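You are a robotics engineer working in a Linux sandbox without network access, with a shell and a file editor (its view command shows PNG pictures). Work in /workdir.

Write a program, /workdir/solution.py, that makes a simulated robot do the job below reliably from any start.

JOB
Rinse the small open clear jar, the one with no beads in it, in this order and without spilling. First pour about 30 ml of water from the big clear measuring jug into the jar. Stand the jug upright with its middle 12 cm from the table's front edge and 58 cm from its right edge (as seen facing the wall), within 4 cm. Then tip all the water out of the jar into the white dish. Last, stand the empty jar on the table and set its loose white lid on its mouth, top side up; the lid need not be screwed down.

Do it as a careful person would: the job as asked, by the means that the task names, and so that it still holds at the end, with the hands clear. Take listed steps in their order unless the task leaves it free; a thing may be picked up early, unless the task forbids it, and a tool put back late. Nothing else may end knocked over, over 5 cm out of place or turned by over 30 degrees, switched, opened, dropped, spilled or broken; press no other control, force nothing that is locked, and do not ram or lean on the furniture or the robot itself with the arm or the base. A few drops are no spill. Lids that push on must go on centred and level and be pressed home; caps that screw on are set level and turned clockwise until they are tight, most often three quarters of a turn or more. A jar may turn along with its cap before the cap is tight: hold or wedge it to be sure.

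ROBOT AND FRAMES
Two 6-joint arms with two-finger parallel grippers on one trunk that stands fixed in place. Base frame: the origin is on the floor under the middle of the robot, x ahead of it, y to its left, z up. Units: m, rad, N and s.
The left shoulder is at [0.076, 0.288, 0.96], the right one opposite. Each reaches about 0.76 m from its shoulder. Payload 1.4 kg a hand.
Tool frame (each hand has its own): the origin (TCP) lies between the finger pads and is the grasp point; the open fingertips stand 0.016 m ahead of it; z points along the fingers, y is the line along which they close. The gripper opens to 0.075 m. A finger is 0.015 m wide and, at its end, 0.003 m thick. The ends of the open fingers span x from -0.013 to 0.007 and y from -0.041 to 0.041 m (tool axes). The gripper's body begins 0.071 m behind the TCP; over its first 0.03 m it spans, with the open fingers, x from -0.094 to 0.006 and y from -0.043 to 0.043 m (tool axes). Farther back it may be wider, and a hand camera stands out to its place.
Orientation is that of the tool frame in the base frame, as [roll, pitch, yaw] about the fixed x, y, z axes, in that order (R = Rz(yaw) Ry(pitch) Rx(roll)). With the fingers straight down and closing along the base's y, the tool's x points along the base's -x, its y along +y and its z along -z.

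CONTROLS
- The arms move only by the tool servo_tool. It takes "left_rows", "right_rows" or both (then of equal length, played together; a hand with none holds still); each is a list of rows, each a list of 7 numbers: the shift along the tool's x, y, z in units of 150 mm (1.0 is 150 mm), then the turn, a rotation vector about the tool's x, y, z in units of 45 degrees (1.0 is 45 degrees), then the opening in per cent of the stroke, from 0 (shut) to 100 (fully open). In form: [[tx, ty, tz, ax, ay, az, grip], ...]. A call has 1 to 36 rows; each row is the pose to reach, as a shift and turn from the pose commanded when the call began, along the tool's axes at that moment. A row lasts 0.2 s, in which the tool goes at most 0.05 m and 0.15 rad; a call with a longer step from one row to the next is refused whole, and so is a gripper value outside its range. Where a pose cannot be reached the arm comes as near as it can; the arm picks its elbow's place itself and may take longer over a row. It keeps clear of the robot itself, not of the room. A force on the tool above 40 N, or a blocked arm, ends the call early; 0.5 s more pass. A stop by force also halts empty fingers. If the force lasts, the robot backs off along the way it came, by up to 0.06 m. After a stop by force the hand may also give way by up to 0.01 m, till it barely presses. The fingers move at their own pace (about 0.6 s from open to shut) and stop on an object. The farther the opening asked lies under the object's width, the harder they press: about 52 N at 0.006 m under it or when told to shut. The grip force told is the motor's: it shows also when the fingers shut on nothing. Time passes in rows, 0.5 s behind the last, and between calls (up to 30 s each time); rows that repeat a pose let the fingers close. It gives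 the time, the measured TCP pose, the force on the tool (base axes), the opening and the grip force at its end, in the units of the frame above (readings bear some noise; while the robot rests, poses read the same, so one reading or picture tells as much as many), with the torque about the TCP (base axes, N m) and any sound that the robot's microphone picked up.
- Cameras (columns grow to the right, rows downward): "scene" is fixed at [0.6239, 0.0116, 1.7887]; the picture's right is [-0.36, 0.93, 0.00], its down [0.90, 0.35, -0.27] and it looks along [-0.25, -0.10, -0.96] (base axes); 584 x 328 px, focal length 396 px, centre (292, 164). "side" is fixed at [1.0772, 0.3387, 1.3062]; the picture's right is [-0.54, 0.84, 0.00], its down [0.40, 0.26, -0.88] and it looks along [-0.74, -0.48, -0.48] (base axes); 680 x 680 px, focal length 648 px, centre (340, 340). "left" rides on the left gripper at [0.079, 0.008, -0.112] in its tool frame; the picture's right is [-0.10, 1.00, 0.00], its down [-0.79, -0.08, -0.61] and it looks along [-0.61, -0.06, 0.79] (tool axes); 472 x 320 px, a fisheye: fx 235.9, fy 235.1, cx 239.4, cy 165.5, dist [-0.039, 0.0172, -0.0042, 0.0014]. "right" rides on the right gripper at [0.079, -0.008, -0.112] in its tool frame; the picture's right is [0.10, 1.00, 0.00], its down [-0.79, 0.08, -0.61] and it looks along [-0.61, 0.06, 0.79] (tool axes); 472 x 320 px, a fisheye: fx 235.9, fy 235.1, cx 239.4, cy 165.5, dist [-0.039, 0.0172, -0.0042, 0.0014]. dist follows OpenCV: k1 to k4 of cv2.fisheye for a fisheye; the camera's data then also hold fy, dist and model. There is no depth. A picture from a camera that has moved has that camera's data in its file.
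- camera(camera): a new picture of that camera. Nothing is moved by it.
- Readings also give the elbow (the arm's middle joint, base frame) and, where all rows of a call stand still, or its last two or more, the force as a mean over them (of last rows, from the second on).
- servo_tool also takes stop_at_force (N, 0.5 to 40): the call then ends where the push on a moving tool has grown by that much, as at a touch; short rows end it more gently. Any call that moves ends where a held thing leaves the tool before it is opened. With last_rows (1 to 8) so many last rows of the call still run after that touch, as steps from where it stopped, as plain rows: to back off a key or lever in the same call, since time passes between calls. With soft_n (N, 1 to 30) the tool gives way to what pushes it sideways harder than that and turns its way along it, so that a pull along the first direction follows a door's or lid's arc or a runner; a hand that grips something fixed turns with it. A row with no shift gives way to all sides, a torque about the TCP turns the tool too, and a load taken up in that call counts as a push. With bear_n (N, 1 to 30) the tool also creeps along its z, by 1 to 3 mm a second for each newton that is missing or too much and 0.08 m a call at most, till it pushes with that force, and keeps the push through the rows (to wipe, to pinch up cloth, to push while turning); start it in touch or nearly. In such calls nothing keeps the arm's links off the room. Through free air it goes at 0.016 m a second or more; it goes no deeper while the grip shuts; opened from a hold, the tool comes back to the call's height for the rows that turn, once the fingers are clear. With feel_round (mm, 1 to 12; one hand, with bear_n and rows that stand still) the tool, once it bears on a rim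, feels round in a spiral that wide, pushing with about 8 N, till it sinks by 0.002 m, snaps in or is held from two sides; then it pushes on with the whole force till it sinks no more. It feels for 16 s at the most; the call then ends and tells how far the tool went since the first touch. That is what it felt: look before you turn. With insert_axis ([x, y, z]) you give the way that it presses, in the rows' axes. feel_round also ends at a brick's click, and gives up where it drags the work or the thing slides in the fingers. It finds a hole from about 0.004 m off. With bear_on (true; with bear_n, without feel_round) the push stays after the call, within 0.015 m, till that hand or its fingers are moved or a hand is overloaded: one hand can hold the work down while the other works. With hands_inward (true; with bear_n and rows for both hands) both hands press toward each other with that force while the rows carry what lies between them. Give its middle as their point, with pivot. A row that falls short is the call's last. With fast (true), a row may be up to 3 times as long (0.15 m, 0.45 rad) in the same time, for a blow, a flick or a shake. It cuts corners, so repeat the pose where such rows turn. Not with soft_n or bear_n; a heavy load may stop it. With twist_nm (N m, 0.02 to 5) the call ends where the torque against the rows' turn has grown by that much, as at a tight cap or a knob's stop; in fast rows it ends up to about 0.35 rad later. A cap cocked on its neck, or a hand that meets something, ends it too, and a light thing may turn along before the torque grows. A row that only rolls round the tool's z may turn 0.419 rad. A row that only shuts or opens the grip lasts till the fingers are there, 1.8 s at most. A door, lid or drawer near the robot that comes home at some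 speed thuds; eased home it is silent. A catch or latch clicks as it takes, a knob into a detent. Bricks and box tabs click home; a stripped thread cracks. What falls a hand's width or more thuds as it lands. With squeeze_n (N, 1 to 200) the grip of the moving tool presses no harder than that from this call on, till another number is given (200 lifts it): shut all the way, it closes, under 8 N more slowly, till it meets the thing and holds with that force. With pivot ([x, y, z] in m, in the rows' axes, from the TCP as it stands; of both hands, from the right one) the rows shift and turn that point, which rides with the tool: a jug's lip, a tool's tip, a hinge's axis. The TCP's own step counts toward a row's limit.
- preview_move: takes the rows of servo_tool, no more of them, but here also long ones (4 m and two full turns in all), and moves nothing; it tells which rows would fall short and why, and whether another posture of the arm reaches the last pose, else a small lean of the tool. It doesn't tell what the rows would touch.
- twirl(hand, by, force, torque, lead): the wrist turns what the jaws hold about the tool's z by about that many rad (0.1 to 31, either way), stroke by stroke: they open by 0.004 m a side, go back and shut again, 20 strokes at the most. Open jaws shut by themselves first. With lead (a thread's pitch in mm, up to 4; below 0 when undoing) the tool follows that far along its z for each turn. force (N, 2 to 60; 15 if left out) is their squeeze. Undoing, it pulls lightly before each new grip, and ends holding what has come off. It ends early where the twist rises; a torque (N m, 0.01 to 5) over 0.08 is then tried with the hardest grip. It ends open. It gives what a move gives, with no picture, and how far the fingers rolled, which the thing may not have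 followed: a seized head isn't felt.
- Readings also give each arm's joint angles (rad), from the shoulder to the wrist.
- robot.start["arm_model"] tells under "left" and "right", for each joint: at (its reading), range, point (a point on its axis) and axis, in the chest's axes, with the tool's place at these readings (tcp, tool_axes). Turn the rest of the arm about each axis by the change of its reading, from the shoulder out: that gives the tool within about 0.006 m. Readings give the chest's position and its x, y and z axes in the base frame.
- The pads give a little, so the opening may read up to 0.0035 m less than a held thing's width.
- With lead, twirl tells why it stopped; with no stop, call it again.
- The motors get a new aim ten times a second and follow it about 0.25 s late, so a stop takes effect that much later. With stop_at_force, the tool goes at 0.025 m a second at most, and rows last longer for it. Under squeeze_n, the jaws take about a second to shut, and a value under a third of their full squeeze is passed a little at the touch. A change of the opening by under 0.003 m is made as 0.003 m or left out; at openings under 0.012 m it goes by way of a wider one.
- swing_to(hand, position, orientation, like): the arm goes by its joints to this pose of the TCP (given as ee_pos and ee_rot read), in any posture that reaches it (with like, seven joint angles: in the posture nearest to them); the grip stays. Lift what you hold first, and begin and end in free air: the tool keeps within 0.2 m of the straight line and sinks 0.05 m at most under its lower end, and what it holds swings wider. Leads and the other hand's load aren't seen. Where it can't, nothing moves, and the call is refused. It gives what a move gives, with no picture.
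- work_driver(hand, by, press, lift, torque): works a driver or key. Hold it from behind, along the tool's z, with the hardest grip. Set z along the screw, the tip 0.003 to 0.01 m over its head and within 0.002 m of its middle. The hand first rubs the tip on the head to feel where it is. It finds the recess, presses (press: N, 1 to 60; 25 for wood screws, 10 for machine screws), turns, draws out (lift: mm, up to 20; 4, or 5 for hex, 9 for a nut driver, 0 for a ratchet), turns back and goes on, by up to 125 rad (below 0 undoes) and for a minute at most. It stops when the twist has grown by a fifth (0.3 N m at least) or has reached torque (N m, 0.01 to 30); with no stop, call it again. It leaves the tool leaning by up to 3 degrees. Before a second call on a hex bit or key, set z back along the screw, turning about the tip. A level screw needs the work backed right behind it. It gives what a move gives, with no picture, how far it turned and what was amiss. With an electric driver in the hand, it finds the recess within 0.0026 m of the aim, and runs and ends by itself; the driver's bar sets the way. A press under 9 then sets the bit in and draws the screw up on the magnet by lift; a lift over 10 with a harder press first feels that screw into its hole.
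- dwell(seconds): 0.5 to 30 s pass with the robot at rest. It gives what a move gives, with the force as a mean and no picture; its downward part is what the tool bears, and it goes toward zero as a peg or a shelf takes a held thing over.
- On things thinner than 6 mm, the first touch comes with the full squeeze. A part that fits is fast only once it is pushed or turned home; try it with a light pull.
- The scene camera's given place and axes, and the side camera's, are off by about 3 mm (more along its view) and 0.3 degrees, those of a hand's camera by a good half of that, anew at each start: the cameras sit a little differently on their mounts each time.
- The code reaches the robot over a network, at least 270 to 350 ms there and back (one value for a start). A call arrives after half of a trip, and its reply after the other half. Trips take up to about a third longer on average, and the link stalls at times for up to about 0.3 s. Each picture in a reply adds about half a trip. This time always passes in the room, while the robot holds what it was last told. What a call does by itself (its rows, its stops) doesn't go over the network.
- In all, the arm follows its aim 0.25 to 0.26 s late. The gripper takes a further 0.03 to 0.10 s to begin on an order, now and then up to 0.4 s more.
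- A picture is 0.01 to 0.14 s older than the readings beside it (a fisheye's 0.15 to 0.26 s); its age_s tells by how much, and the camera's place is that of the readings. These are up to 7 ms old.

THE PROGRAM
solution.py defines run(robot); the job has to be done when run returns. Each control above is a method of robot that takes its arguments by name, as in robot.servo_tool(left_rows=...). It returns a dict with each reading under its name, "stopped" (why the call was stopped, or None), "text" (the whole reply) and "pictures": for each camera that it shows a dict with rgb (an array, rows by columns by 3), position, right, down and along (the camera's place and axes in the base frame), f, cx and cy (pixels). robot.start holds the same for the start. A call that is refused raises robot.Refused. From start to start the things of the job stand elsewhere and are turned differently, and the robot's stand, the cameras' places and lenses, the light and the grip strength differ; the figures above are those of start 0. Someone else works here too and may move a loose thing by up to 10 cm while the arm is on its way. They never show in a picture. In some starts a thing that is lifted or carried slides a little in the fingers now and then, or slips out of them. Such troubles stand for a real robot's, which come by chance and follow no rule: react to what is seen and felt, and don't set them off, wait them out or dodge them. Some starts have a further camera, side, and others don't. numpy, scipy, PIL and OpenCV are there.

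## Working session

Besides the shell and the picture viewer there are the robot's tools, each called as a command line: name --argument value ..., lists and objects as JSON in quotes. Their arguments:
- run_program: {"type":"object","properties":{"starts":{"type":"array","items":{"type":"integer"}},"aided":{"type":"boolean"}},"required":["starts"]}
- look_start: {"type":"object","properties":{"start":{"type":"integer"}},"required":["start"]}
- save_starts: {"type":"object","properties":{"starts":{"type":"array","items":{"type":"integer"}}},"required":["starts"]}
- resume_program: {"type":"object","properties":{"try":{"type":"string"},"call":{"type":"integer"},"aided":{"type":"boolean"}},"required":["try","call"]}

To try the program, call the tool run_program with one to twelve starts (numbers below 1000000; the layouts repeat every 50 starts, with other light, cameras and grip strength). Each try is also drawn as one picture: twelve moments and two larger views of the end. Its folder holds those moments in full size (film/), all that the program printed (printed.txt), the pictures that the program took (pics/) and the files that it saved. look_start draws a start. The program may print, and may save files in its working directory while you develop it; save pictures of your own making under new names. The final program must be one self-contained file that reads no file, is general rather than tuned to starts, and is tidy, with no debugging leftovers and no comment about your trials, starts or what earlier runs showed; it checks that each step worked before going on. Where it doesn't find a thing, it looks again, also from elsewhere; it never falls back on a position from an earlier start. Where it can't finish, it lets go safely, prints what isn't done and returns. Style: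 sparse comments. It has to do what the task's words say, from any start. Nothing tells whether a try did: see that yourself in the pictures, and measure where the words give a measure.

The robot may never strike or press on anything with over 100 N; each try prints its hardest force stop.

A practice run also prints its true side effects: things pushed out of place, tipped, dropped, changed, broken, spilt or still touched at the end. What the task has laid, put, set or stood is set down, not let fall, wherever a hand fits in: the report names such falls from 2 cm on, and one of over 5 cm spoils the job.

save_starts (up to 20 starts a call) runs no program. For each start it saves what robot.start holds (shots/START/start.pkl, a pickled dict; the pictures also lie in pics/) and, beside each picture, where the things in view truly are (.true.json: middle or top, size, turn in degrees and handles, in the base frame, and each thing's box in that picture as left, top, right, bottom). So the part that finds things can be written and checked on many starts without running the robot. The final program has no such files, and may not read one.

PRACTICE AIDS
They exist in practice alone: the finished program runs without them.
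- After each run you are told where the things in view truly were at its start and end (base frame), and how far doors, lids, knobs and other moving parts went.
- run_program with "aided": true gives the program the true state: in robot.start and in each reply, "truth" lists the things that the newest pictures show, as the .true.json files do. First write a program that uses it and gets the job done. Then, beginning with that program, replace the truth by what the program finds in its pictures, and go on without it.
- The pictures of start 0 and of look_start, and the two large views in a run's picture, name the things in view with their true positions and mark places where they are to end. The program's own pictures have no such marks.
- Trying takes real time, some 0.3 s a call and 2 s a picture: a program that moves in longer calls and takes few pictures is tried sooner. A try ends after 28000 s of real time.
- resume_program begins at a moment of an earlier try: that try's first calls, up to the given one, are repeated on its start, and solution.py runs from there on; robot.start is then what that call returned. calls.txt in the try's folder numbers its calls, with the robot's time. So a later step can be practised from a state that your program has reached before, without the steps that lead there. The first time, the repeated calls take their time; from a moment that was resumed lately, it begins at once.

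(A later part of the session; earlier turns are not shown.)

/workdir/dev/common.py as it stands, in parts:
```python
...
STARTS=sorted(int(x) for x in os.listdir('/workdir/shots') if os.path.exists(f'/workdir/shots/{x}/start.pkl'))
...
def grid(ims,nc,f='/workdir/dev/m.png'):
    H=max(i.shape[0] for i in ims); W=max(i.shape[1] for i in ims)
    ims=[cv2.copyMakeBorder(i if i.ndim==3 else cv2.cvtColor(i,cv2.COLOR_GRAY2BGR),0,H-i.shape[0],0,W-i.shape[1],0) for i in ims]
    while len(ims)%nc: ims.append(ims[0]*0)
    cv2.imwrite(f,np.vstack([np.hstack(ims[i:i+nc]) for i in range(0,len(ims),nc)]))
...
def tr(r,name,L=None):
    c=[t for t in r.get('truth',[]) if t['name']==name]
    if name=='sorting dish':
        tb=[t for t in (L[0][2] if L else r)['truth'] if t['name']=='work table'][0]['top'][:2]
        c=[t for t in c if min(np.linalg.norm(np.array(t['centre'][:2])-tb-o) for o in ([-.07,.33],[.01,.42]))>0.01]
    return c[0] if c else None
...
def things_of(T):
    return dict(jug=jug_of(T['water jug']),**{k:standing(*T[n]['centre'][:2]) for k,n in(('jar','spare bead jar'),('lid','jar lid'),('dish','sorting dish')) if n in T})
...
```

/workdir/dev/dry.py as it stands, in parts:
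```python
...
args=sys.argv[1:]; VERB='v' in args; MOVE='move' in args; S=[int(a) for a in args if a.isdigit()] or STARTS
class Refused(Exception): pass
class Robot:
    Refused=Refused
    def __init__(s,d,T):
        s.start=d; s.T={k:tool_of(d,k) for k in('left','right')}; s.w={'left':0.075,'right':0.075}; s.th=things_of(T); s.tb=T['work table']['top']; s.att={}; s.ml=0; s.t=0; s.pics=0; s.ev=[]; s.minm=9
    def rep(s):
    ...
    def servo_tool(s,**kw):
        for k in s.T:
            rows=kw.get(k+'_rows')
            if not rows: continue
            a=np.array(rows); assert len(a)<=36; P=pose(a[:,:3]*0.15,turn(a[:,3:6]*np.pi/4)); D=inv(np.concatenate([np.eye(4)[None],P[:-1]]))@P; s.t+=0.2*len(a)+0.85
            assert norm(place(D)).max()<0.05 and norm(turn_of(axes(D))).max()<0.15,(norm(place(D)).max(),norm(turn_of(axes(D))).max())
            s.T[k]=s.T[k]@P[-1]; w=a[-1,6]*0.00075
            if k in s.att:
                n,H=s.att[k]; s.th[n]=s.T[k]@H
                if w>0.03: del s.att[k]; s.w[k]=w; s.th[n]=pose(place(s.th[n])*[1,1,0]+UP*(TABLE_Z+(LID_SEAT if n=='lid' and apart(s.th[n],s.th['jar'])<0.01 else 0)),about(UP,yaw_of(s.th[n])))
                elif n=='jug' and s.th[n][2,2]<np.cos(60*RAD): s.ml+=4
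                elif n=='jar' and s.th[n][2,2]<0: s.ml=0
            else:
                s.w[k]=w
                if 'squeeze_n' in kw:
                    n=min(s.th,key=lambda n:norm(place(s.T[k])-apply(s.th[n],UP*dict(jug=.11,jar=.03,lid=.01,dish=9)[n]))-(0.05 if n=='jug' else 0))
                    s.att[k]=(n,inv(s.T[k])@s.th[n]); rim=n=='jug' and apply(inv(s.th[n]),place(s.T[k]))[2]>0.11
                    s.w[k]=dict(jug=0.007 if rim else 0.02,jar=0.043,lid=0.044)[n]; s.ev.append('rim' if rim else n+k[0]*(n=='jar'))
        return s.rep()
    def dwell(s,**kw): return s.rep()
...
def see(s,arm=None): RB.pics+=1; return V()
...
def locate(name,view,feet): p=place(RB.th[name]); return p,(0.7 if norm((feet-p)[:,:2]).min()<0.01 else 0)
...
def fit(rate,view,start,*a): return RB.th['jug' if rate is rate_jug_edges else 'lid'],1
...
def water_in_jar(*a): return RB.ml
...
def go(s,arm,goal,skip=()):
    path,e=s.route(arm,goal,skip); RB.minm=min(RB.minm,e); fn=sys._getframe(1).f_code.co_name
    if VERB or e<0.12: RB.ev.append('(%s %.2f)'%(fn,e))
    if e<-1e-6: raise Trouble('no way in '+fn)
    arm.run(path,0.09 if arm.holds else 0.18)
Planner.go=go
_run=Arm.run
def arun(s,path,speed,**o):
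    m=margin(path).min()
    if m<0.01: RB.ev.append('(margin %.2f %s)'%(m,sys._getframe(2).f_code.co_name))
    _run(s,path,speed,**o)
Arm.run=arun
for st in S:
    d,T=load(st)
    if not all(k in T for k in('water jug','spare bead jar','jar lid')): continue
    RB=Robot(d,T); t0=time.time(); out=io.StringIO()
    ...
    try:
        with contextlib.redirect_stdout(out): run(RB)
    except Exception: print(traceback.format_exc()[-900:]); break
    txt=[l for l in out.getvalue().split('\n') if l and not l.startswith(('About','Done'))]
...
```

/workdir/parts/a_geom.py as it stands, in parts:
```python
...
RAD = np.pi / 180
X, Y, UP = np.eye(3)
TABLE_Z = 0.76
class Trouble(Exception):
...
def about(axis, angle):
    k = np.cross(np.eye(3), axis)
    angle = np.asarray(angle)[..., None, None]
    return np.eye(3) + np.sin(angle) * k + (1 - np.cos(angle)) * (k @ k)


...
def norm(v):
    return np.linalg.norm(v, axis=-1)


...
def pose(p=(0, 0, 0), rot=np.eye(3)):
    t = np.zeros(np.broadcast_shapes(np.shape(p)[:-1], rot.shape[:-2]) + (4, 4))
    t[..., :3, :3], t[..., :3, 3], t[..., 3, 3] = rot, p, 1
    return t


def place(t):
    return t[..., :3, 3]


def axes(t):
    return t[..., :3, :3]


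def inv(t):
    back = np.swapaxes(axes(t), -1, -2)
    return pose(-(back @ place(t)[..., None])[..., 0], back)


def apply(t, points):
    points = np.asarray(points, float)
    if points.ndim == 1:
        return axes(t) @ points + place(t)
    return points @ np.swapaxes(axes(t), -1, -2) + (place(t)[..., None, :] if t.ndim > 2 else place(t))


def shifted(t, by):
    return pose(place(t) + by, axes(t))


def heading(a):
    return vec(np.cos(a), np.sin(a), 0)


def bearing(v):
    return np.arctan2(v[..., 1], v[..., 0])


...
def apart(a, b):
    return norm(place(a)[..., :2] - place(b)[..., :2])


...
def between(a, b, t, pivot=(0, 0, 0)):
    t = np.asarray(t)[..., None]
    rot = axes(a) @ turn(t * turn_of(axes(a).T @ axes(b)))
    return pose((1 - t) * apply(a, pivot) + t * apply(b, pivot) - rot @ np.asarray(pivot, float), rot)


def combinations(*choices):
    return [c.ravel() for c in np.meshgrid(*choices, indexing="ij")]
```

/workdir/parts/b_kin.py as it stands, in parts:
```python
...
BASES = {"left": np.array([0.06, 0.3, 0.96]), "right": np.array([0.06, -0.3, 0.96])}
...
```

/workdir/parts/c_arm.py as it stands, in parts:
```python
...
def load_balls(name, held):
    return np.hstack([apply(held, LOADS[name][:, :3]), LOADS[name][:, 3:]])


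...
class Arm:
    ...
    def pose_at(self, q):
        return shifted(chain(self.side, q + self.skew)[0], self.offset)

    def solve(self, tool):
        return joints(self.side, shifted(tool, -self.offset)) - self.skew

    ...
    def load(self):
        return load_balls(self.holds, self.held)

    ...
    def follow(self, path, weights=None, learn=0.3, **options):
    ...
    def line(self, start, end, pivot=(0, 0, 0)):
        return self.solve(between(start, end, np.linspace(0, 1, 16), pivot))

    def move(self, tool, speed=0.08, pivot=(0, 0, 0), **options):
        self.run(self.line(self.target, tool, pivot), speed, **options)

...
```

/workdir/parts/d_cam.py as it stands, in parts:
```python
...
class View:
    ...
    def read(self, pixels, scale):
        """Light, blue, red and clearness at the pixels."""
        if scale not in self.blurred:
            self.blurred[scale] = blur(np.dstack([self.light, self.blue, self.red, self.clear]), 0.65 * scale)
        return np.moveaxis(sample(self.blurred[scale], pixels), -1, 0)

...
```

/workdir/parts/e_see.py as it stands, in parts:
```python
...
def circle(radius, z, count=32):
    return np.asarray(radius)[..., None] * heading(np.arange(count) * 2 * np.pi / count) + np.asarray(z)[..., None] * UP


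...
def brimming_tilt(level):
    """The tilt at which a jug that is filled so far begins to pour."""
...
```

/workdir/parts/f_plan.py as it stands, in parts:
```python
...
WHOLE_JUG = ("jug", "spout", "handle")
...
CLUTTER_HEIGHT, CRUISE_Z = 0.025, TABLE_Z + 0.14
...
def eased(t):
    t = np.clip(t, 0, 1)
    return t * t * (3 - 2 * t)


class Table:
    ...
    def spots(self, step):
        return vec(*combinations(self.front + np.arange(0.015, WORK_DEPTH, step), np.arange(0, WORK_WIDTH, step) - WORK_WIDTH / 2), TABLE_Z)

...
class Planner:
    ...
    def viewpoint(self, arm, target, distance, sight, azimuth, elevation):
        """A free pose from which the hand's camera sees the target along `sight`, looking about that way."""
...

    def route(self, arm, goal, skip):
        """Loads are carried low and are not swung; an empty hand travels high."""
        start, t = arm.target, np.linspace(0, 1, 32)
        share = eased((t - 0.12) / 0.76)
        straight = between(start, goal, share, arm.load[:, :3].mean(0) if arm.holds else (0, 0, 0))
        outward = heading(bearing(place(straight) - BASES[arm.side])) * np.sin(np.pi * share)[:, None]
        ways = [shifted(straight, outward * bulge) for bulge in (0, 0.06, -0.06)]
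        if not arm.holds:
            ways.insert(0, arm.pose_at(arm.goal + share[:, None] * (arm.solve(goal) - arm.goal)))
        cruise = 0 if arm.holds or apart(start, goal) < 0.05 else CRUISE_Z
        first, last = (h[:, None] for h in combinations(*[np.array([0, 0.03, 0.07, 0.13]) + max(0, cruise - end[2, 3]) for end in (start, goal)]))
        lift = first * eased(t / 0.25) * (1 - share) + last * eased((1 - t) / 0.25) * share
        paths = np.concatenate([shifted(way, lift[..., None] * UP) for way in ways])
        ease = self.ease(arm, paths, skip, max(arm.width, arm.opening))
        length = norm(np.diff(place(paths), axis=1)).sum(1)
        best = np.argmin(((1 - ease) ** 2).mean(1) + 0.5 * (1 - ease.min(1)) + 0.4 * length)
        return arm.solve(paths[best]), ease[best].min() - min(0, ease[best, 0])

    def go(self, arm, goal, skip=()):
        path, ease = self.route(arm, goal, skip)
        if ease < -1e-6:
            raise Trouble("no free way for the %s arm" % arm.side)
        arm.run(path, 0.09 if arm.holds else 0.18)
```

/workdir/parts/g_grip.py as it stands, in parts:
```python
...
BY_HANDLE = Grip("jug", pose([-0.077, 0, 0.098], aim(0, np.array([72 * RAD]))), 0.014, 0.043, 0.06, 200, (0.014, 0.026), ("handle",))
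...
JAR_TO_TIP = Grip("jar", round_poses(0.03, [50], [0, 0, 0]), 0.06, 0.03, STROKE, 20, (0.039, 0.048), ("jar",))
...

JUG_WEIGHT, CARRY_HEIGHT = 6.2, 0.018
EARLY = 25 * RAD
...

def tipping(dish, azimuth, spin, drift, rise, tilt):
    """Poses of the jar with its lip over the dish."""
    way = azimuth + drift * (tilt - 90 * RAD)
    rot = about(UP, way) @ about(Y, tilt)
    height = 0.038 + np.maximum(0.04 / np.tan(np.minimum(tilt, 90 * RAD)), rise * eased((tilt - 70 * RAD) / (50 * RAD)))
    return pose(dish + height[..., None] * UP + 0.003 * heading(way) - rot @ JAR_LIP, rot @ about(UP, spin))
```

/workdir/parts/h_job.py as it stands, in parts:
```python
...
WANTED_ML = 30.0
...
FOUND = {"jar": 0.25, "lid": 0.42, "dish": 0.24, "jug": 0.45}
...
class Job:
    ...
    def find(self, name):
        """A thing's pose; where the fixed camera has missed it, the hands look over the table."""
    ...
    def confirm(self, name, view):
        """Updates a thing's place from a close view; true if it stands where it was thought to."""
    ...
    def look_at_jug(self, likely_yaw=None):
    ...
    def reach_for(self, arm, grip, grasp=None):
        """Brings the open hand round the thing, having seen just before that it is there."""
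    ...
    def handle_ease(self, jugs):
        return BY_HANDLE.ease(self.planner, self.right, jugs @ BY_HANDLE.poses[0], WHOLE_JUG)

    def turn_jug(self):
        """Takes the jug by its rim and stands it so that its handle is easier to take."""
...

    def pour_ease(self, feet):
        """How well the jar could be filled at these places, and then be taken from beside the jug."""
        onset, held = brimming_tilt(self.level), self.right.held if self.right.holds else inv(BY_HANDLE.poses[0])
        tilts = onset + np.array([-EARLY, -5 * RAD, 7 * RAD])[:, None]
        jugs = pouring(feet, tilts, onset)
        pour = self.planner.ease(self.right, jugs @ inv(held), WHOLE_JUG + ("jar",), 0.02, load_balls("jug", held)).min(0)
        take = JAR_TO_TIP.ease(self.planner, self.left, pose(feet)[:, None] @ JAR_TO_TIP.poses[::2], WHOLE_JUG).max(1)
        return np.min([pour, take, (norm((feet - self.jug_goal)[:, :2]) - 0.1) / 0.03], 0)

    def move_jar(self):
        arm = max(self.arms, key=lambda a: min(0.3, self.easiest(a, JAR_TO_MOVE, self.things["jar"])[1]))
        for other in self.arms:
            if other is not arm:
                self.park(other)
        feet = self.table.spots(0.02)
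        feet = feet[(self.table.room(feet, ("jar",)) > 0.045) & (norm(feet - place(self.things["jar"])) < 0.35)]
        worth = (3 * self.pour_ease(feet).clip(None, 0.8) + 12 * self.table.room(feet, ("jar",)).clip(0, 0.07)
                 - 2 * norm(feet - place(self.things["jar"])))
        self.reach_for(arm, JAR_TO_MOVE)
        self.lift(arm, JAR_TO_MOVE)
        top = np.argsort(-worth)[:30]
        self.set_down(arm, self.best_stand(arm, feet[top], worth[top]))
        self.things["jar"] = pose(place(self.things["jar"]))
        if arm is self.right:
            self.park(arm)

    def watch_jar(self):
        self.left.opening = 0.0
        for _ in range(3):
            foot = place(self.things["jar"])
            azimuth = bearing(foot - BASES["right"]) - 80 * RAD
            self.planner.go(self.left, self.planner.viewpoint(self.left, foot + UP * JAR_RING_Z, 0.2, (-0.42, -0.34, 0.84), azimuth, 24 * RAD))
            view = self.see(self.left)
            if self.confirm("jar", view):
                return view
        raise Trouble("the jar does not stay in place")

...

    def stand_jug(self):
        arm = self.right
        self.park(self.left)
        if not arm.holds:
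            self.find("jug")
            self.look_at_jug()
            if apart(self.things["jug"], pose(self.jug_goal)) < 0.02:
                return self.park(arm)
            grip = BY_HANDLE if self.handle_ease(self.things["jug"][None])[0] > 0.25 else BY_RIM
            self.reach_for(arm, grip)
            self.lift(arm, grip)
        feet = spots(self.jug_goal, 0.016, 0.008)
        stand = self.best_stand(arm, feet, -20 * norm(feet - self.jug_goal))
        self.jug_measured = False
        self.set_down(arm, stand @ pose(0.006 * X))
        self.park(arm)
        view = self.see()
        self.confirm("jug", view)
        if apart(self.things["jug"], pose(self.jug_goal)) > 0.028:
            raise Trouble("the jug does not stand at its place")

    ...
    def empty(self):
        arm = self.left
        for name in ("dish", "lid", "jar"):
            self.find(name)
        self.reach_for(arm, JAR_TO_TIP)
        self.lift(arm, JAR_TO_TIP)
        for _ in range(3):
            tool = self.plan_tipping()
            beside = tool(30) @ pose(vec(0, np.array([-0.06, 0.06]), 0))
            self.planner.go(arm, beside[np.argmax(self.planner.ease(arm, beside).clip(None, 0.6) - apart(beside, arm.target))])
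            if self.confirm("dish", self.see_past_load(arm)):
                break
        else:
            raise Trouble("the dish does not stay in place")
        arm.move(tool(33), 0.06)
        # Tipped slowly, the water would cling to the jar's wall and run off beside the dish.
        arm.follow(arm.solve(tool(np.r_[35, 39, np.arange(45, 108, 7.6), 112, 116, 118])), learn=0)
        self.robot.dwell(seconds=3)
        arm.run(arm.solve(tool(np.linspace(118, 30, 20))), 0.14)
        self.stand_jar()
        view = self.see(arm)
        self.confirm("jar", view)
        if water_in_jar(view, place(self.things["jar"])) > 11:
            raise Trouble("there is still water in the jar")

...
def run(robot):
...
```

```bash
cd /workdir && python3 - <<'EOF'
import re
def sub(f,a,b,c=1):
    s=open(f).read(); assert a in s,(f,a); open(f,'w').write(s.replace(a,b,c))
g='parts/g_grip.py'; s=open(g).read()
a=s.index('JUG_WEIGHT, CARRY_HEIGHT'); b=s.index('def tipping')
s=s[:a]+'''JUG_WEIGHT, CARRY_HEIGHT = 6.2, 0.014
JUG_TOE = np.array([0.0505, 0.0, 0.0])


def pouring(jar, way, tilt, onset):
    """Poses of the jug: it tilts about its toe, low over the table, and from the onset on about its lip."""
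    rot = about(UP, way) @ about(Y, tilt)
    reach = about(UP, way) @ about(Y, np.maximum(tilt, onset)) @ (JUG_LIP - JUG_TOE)
    toe = jar + 0.005 * heading(way) + 0.069 * UP - reach
    low = TABLE_Z + CARRY_HEIGHT
    toe[..., 2] = low + (toe[..., 2] - low) * eased(tilt / onset)
    return pose(toe - rot @ JUG_TOE, rot)


'''+s[b:]
open(g,'w').write(s)

f='parts/f_plan.py'; s=open(f).read()
a=s.index('    def route'); b=s.index('    def go(')
s=s[:a]+'''    def route(self, arm, goal, skip):
        """Loads are carried low and over the table, so that a slip does little harm; an empty hand travels high."""
        start, t = arm.target, np.linspace(0, 1, 32)
        share = eased((t - 0.12) / 0.76)
        middle = arm.load[:, :3].mean(0) if arm.holds else np.zeros(3)
        straight = between(start, goal, share, middle)
        aside = heading(bearing(apply(goal, middle) - apply(start, middle)) + np.pi / 2) * np.sin(np.pi * share)[:, None]
        ways = [shifted(straight, aside * bulge) for bulge in (0, 0.04, -0.04, 0.09, -0.09)]
        if not arm.holds:
            ways.insert(0, arm.pose_at(arm.goal + share[:, None] * (arm.solve(goal) - arm.goal)))
        cruise = 0 if arm.holds or apart(start, goal) < 0.05 else CRUISE_Z
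        heights = [np.array([0, 0.025, 0.06, 0.13]) + max(0, cruise - end[2, 3]) for end in (start, goal)]
        first, last = (height[:, None] for height in combinations(*heights))
        lift = first * eased(t / 0.25) * (1 - share) + last * eased((1 - t) / 0.25) * share
        paths = np.concatenate([shifted(way, lift[..., None] * UP) for way in ways])
        ease = self.ease(arm, paths, skip, max(arm.width, arm.opening))
        cost = ((1 - ease) ** 2).mean(1) + 0.5 * (1 - ease.min(1)) + 0.4 * norm(np.diff(place(paths), axis=1)).sum(1)
        if arm.holds:
            loads = apply(paths, middle)
            cost += (4 * loads[..., 2] + 20 * (self.table.front + 0.04 - loads[..., 0]).clip(0)).mean(1)
        best = np.argmin(cost + 10 * (ease.min(1) < min(0, ease[0, 0])))
        return arm.solve(paths[best]), ease[best].min() - min(0, ease[best, 0])

'''+s[b:]
open(f,'w').write(s)

h='parts/h_job.py'; s=open(h).read()
a=s.index('    def pour_ease'); b=s.index('    def move_jar')
s=s[:a]+'''    def plan_pouring(self, feet):
        """How well the jar could be filled at these places and then be taken, and which way the spout should point."""
        onset, held = brimming_tilt(self.level), inv(BY_HANDLE.poses[0])
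        askew = np.array([0, 10, 20, 30])[:, None] * RAD
        ways = bearing(feet - BASES["right"]) + askew
        jugs = pouring(feet, ways, np.array([0, 0.5, 1, 1.12])[:, None, None] * onset, onset)
        pour = self.planner.ease(self.right, jugs @ inv(held), WHOLE_JUG + ("jar",), 0.02, load_balls("jug", held)).min(0)
        pour = np.minimum(pour, (place(jugs[0])[..., 0] - self.table.front - 0.01) / 0.04)
        take = JAR_TO_TIP.ease(self.planner, self.left, pose(feet)[:, None] @ JAR_TO_TIP.poses[::2], WHOLE_JUG).max(1)
        best = np.argmax(pour - 0.2 * askew, 0), np.arange(len(feet))
        return np.min([pour[best], take, (norm((feet - self.jug_goal)[:, :2]) - 0.1) / 0.03], 0), ways[best]

'''+s[b:]
s=s.replace("self.pour_ease(feet).clip(None, 0.8)","self.plan_pouring(feet)[0].clip(None, 0.8)")
a=s.index('    def watch_jar'); b=s.index('    def stand_jug')
s=s[:a]+'''    def watch_jar(self, way):
        """Brings the left camera to where it sees the jar and the coming jug from the side."""
        self.left.opening, ring = 0.0, place(self.things["jar"]) + UP * JAR_RING_Z
        self.planner.go(self.left, self.planner.viewpoint(self.left, ring, 0.24, (-0.29, -0.14, 0.95), way - 85 * RAD, 24 * RAD))
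        return self.confirm("jar", self.see(self.left))

    def watch_jug(self, jar, trust):
        """Corrects the jug's pose in the right hand by what the left hand sees of it."""
        arm, view = self.right, self.see(self.left)
        thought, grip = arm.tool @ arm.held, place(inv(arm.held))
        spread = np.array([0.005, 0.004, 0.005, 0.015, 0.04, 0.03])
        slides = np.array([0, 1, 2])
        starts = [shifted(thought, -0.006 * slide * UP) @ pose(grip, about(Y, 5 * RAD * slide)) @ pose(-grip) for slide in slides]
        fits = [fit(rate_jug_edges, view, start, spread, (3.0, 2.0, 1.0), grip) for start in starts]
        seen, score = fits[np.argmax([score for _, score in fits] - 0.03 * slides)]
        if score < 0.3:
            raise Trouble("the jug was not seen beside the jar")
        arm.held = inv(arm.tool) @ between(thought, seen, trust)
        if locate("jar", view, spots(jar, 0.006, 0.002))[1] < 0.7 * FOUND["jar"]:
            raise Trouble("the jar has been moved")
        return view

    def pour(self, way):
        arm, onset = self.right, brimming_tilt(self.level)
        jar = place(self.things["jar"])

        def tool(tilt):
            return pouring(jar, way, tilt, onset) @ inv(arm.held)

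        self.planner.go(arm, tool(0.0))
        tilt, dry = 0.0, self.watch_jug(jar, 1.0)
        for end in onset - np.array([22, 9, 4]) * RAD:
            arm.run(arm.solve(tool(np.linspace(tilt, end, 8)[1:])), 0.06, learn=0)
            tilt, dry = end, self.watch_jug(jar, 1.0)
        dry = None if self.poured else dry
        for _ in range(3):
            rise = 0.0
            for _ in range(60):
                if self.poured + 1.3 * rise >= WANTED_ML or tilt > onset + 12 * RAD:
                    break
                tilt += 0.05 * RAD * max(0, (9 if self.poured < 12 else 6) - rise)
                arm.follow([arm.solve(tool(tilt))], learn=0)
                self.poured, before = water_in_jar(self.see(self.left), jar, dry), self.poured
                rise = max(0, self.poured - before)
            arm.follow(arm.solve(tool(tilt - np.array([3, 5]) * RAD)), learn=0)
            self.robot.dwell(seconds=1.5)
            self.poured = water_in_jar(self.see(self.left), jar, dry)
            if self.poured > WANTED_ML - 4:
                break
            tilt -= 1.0 * RAD
            arm.move(tool(tilt), 0.02, apply(arm.held, JUG_LIP), learn=0)
        arm.run(arm.solve(tool(np.linspace(tilt - 6 * RAD, 0, 12))), 0.08)
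        if self.poured < WANTED_ML - 6:
            raise Trouble("too little water ran into the jar")

    def fill(self):
        for name in FOUND:
            self.find(name)
        if not self.jug_measured:
            self.look_at_jug()
        for _ in range(3):
            if self.handle_ease(self.things["jug"][None])[0] < 0.25:
                self.turn_jug()
        for _ in range(3):
            if self.plan_pouring(place(self.things["jar"])[None])[0][0] < 0.3:
                self.move_jar()
            way = self.plan_pouring(place(self.things["jar"])[None])[1][0]
            if self.watch_jar(way):
                break
        else:
            raise Trouble("the jar does not stay in place")
        self.reach_for(self.right, BY_HANDLE)
        self.lift(self.right, BY_HANDLE)
        self.pour(way)
        print("About %.0f ml are in the jar." % self.poured)

'''+s[b:]
old=s[s.index("            beside = tool(30) @"):s.index('''            if self.confirm("dish", self.see_past_load''')]
s=s.replace(old,'''            dish, way = place(self.things["dish"]), bearing((tool(35) @ arm.held)[:3, 2])
            feet = dish - 0.085 * heading(way + np.array([-45, 45, -70, 70]) * RAD) + UP * CARRY_HEIGHT
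            beside = pose(feet, axes(tool(0.01) @ arm.held)) @ inv(arm.held)
            self.planner.go(arm, beside[np.argmax(self.planner.ease(arm, beside).clip(None, 0.6) - apart(beside, arm.target) - [0, 0, 0.2, 0.2])])
''')
s=s.replace("        arm.move(tool(33), 0.06)\n","        self.planner.go(arm, tool(33))\n")
open(h,'w').write(s)
EOF
sed -i 's/if VERB or e<0.12:/if (VERB or e<0.12) and fn not in ("prepare","park") or e<0:/; s/if m<0.01: RB/if m<0.01 and sys._getframe(2).f_code.co_name not in ("prepare","park"): RB/' dev/dry.py
python3 - <<'EOF'
s=open('/workdir/dev/dry.py').read()
s=s.replace("    arm.run(path,0.09 if arm.holds else 0.18)\n","""    if arm.holds=='jug' or arm.holds=='jar' and RB.ml:
        hh=(arm.pose_at(path)@arm.held)[:,2,3].max()-TABLE_Z
        if hh>(0.06 if arm.holds=='jar' and goal[2,3]>0.83 else 0.025): RB.ev.append('(high %s %.0f)'%(arm.holds,hh*1e3))
    arm.run(path,0.09 if arm.holds else 0.18)
""")
s=s.replace("    if m<0.01 and","""    if s.holds and sys._getframe(1).f_code.co_name in('pour','empty'):
        j=sys._getframe(1).f_locals['self']; e=j.planner.ease(s,s.pose_at(path),('jar',) if s.holds=='jug' else ('dish',)).min()
        if e<0.15: RB.ev.append('(tilt %s %.2f)'%(s.holds,e))
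    if m<0.01 and""")
open('/workdir/dev/dry.py','w').write(s)
EOF
timeout 560 python3 dev/dry.py 2>&1 | cut -c1-420 | tail -60
```

```text
0 t264 p41 cpu4 rim jarl jug jarl (high jar 62) lid []
1 t324 p40 cpu5 jarl jug jarl (empty -0.83) jarl (empty -0.84) jarl (empty -0.84) jarl (empty -0.84) jarl (empty -0.84) jarl (empty -0.84) ['While emptying the jar into the dish: no way in empty.', 'While emptying the jar into the dish: no way in empty.']
2 t335 p42 cpu7 rim jug (high jug 135) jarl (empty -0.27) jarl (empty -0.27) jarl (empty -0.27) jarl (empty -0.27) jarl (empty -0.27) jarl (empty -0.27) ['While emptying the jar into the dish: no way in empty.', 'While emptying the jar into the dish: no way in empty.']
3 t271 p39 cpu4 rim jarl jug jarl (high jar 39) (high jar 62) lid []
4 t266 p39 cpu4 rim jarl jug (high jug 135) jarl (high jar 62) lid []
6 t265 p41 cpu3 rim jarl jug jarl (high jar 39) (high jar 62) lid []
7 t269 p41 cpu3 rim jarl jug jarl (high jar 37) (high jar 62) lid []
8 t366 p45 cpu6 rim jarl jug jarl (empty -0.80) jarl (empty -0.81) jarl (empty -0.81) jarl (empty -0.81) jarl (empty -0.81) jarl (empty -0.81) ['While emptying the jar into the dish: no way in empty.', 'While emptying the jar into the dish: no way in empty.']
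9 t274 p39 cpu3 rim jarl jug jarl (high jar 39) (high jar 62) lid []
10 t267 p40 cpu4 rim jarl jug jarl (high jar 37) (high jar 62) lid []
11 t259 p41 cpu3 rim jarl jug jarl (high jar 37) (high jar 62) lid []
12 t254 p38 cpu4 rim jug jarl (high jar 37) (high jar 62) lid []
13 t263 p39 cpu4 rim jarl jug jarl (high jar 39) (high jar 62) lid []
14 t301 p39 cpu4 jug jarl (empty -1.08) jarl (empty -1.07) jarl (empty -1.07) jarl (empty -1.07) jarl (empty -1.07) jarl (empty -1.07) ['While emptying the jar into the dish: no way in empty.', 'While emptying the jar into the dish: no way in empty.']
15 t226 p36 cpu2 jarl jug jarl (high jar 37) (high jar 62) lid []
16 t266 p39 cpu3 rim jarl jug jarl (high jar 39) (high jar 62) lid []
17 t408 p47 cpu7 rim jarl jug (pour -0.70) jug (high jug 72) jarl (empty -0.65) jarl (empty -0.66) jarl (empty -0.65) jarl (empty -0.66) jarl (empty -0.65) jarl (empty -0.66) ['While pouring 30 ml into the jar: no way in pour.', 'While emptying the jar into the dish: no way in empty.']
18 t224 p38 cpu2 jarl jug jarl (high jar 37) (high jar 62) lid []
19 t320 p45 cpu6 rim jarl jug jarl (empty -1.21) jarl (empty -1.21) jarl (high jar 62) lid ['While emptying the jar into the dish: no way in empty.', 'While emptying the jar into the dish: no way in empty.']
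20 t372 p45 cpu6 rim jarl jug jarl (empty -0.83) jarl (empty -0.83) jarl (empty -0.85) jarl (empty -0.84) jarl (empty -0.84) jarl (empty -0.83) ['While emptying the jar into the dish: no way in empty.', 'While emptying the jar into the dish: no way in empty.']
21 t230 p36 cpu2 jarl jug jarl (empty 0.05) (high jar 37) (empty 0.05) (high jar 62) lid []
22 t222 p38 cpu2 jarl jug jarl (high jar 39) (high jar 62) lid []
23 t321 p41 cpu4 jarl jug jarl (empty -0.85) jarl (empty -0.84) jarl (empty -0.84) jarl (empty -0.84) jarl (empty -0.84) jarl (empty -0.84) ['While emptying the jar into the dish: no way in empty.', 'While emptying the jar into the dish: no way in empty.']
24 t266 p40 cpu3 rim jarl jug jarl (high jar 39) (high jar 62) lid []
25 t268 p41 cpu4 rim jarl jug jarl (empty 0.05) (high jar 37) (empty 0.05) (high jar 62) lid []
26 t292 p40 cpu3 jarl jug (pour -0.41) jarl jug jarl (high jar 37) (high jar 62) lid ['While pouring 30 ml into the jar: no way in pour.']
27 t204 p35 cpu2 jug jarl (high jar 36) (high jar 62) lid []
28 t275 p39 cpu3 rim jarl jug (high jug 70) jarl (high jar 37) (high jar 62) lid []
29 t241 p37 cpu4 rim jug (high jug 137) jarl (high jar 36) (high jar 62) lid []
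30 t265 p39 cpu5 rim jarl jug (high jug 135) jarl (high jar 62) lid []
31 t231 p36 cpu2 jarl jug jarl (high jar 62) lid []
32 t233 p38 cpu2 jarl jug jarl (high jar 62) lid []
33 t265 p30 cpu5 rim jarl (reach_for -0.09) jarl (reach_for -0.48) jarl (reach_for -0.48) jarl (reach_for -0.48) jarl (reach_for -0.48) jarl (reach_for -0.48) ['While pouring 30 ml into the jar: no way in reach_for.', 'While pouring 30 ml into the jar: no way in reach_for.']
34 t360 p43 cpu6 rim jarl jug (high jug 71) jarl (empty -0.81) jarl (empty -0.81) jarl (empty -0.82) jarl (empty -0.81) jarl (empty -0.82) jarl (empty -0.81) ['While emptying the jar into the dish: no way in empty.', 'While emptying the jar into the dish: no way in empty.']
35 t262 p41 cpu4 rim jarl jug jarl (high jar 39) (high jar 62) lid []
36 t228 p38 cpu2 jarl jug jarl (high jar 62) lid []
37 t232 p36 cpu2 jarl jug jarl (high jar 62) lid []
38 t262 p40 cpu3 rim jarl jug jarl (high jar 39) (high jar 62) lid []
39 t264 p41 cpu3 rim jarl jug jarl (high jar 62) lid []
40 t230 p36 cpu2 jarl jug jarl (high jar 62) lid []
41 t246 p38 cpu2 rim jug jarl (high jar 62) lid []
42 t233 p38 cpu2 jarl jug jarl (high jar 37) (high jar 62) lid []
43 t237 p36 cpu2 jarl jug jarl (high jar 62) lid []
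44 t237 p38 cpu2 jarl jug jarl (high jar 62) lid []
45 t257 p41 cpu4 rim jarl jug jarl (high jar 62) lid []
46 t368 p43 cpu7 rim jarl jug (high jug 74) jarl (empty -1.00) jarl (empty -1.03) jarl (empty -1.02) jarl (empty -1.03) jarl (empty -1.02) jarl (empty -1.03) ['While emptying the jar into the dish: no way in empty.', 'While emptying the jar into the dish: no way in empty.']
47 t268 p39 cpu5 rim jarl jug (high jug 137) jarl (high jar 39) (high jar 62) lid []
48 t303 p43 cpu3 rim rim jarr jug jarl (high jar 37) (high jar 62) lid []
49 t261 p41 cpu4 rim jarl jug jarl (high jar 37) (high jar 62) lid []
```

```bash
cd /workdir && cat > /tmp/a.py <<'EOF'
exec(open('dev/common.py').read())
im=np.full((520,1100,3),255,'u1'); P=lambda p,f: (int(550-p[1]*1000),int(500-(p[0]-f)*1000))
fr=[]
for s in STARTS:
    d,T=load(s); th=things_of(T); f=T['work table']['top'][0]-0.4; fr.append((f,T['work table']['top'][1]))
    for n,c in(('jug',(255,0,0)),('jar',(0,0,255)),('lid',(0,0,0)),('dish',(0,160,0))):
        if n in th:
            cv2.circle(im,P(place(th[n]),f),4,c,-1)
            if n=='jug': cv2.line(im,P(place(th[n]),f),P(apply(th[n],-0.03*X),f),c,1)
print(np.unique(np.round(fr,3),axis=0,return_counts=True))
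for x in np.arange(0,0.45,0.1): cv2.line(im,(0,int(500-x*1000)),(1100,int(500-x*1000)),(200,200,200))
for y in np.arange(-0.5,0.55,0.1): cv2.line(im,(int(550-y*1000),0),(int(550-y*1000),520),(200,200,200))
cv2.circle(im,P((0.12,-0.17),0),59,(255,0,255),1)
cv2.imwrite('dev/m.png',im[100:])
EOF
python3 /tmp/a.py
```

```text
(array([[0.3 , 0.  ],
       [0.3 , 0.05],
       [0.3 , 0.1 ],
       [0.35, 0.  ],
       [0.35, 0.05],
       [0.35, 0.1 ],
       [0.4 , 0.  ],
       [0.4 , 0.05],
       [0.4 , 0.1 ]]), array([5, 9, 4, 5, 8, 3, 7, 3, 5]))
```

View /workdir/dev/m.png

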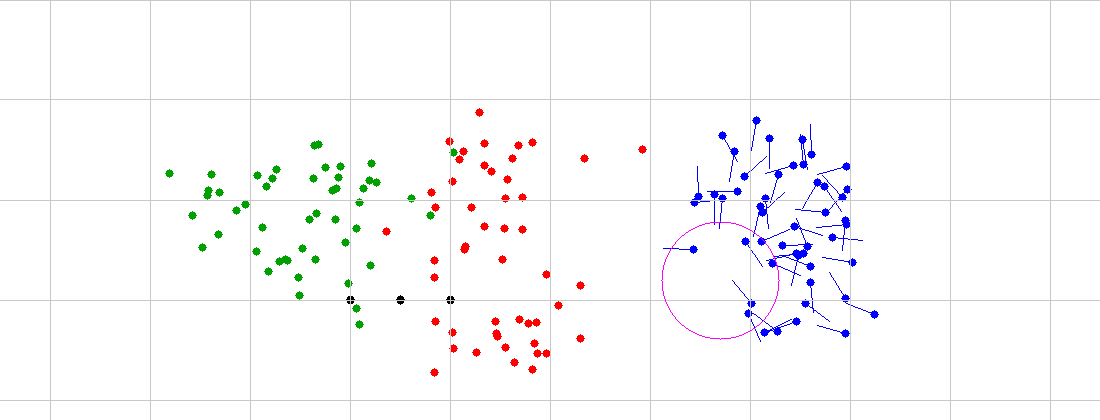

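```bash
cd /workdir && python3 - <<'EOF'
s=open('/workdir/dev/dry.py').read()
s=s.replace("            s.T[k]=s.T[k]@P[-1];","            if k in s.att: s.tr.append((s.att[k][0],place(s.T[k]@P@s.att[k][1]),place(s.T[k]@P[-1]@pose([-0.044,0,-0.166])),place(s.T[k]@P[-1])))\n            s.T[k]=s.T[k]@P[-1];")
s=s.replace("s.minm=9","s.minm=9; s.tr=[]")
s=s.replace("for st in S:\n","IMS=[]\nfor st in S:\n")
s=s.replace("    try:\n        with contextlib","    th0=dict(RB.th)\n    try:\n        with contextlib")
s+='''    if 'draw' in args:
        im=np.full((250,400,3),255,'u1'); PX=lambda p: (int(215-p[1]*500),int(240-(p[0]-0.2)*500)); C=dict(jug=(255,0,0),jar=(0,0,255),lid=(0,0,0),dish=(0,160,0))
        cv2.line(im,PX((RB.tb[0]-.4,-1)),PX((RB.tb[0]-.4,1)),(150,150,150))
        for x,y,r in((.3,-.08,.035),(.28,-.13,.035)): cv2.circle(im,PX((RB.tb[0]-.4+x,RB.tb[1]+y)),int(r*500),(200,200,200),-1)
        for n in C:
            r=int(POSTS[n][2]*500); cv2.circle(im,PX(place(th0[n])),r,C[n],1); cv2.circle(im,PX(place(RB.th[n])),r,C[n],2)
        cv2.line(im,PX(place(th0['jug'])),PX(apply(th0['jug'],-0.1*X)),C['jug'])
        for n,p,w,t in RB.tr:
            cv2.polylines(im,[np.array([PX(q) for q in p])],False,C[n]); cv2.line(im,PX(w),PX(t),(0,200,255))
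        IMS.append(cv2.putText(im,str(st),(4,16),0,0.6,(0,0,0))); grid(IMS,3)
'''
s=s.replace("class Refused","TRIES=1\nclass Refused")
open('/workdir/dev/dry.py','w').write(s)
EOF
timeout 560 python3 dev/dry.py draw 1 2 4 14 17 26 29 33 46 2>&1 | cut -c1-150
```

```text
1 t179 p30 cpu2 jarl jug jarl (empty -0.83) ['While emptying the jar into the dish: no way in empty.', 'Not done: emptying the jar into the dish; sett
2 t189 p32 cpu3 rim jug (high jug 135) jarl (empty -0.27) ['While emptying the jar into the dish: no way in empty.', 'Not done: emptying the jar into 
4 t266 p39 cpu4 rim jarl jug (high jug 135) jarl (high jar 62) lid []
14 t154 p29 cpu2 jug jarl (empty -1.08) ['While emptying the jar into the dish: no way in empty.', 'Not done: emptying the jar into the dish; setting 
17 t143 p16 cpu3 rim jarl jug (pour -0.70) ['While pouring 30 ml into the jar: no way in pour.', 'Not done: pouring 30 ml into the jar; standing the j
26 t102 p13 cpu1 jarl jug (pour -0.41) ['While pouring 30 ml into the jar: no way in pour.', 'Not done: pouring 30 ml into the jar; standing the jug; 
29 t241 p37 cpu4 rim jug (high jug 137) jarl (high jar 36) (high jar 62) lid []
33 t109 p15 cpu2 rim jarl (reach_for -0.09) ['While pouring 30 ml into the jar: no way in reach_for.', 'Not done: pouring 30 ml into the jar; standing
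46 t223 p33 cpu4 rim jarl jug (high jug 74) jarl (empty -1.00) ['While emptying the jar into the dish: no way in empty.', 'Not done: emptying the jar 
```

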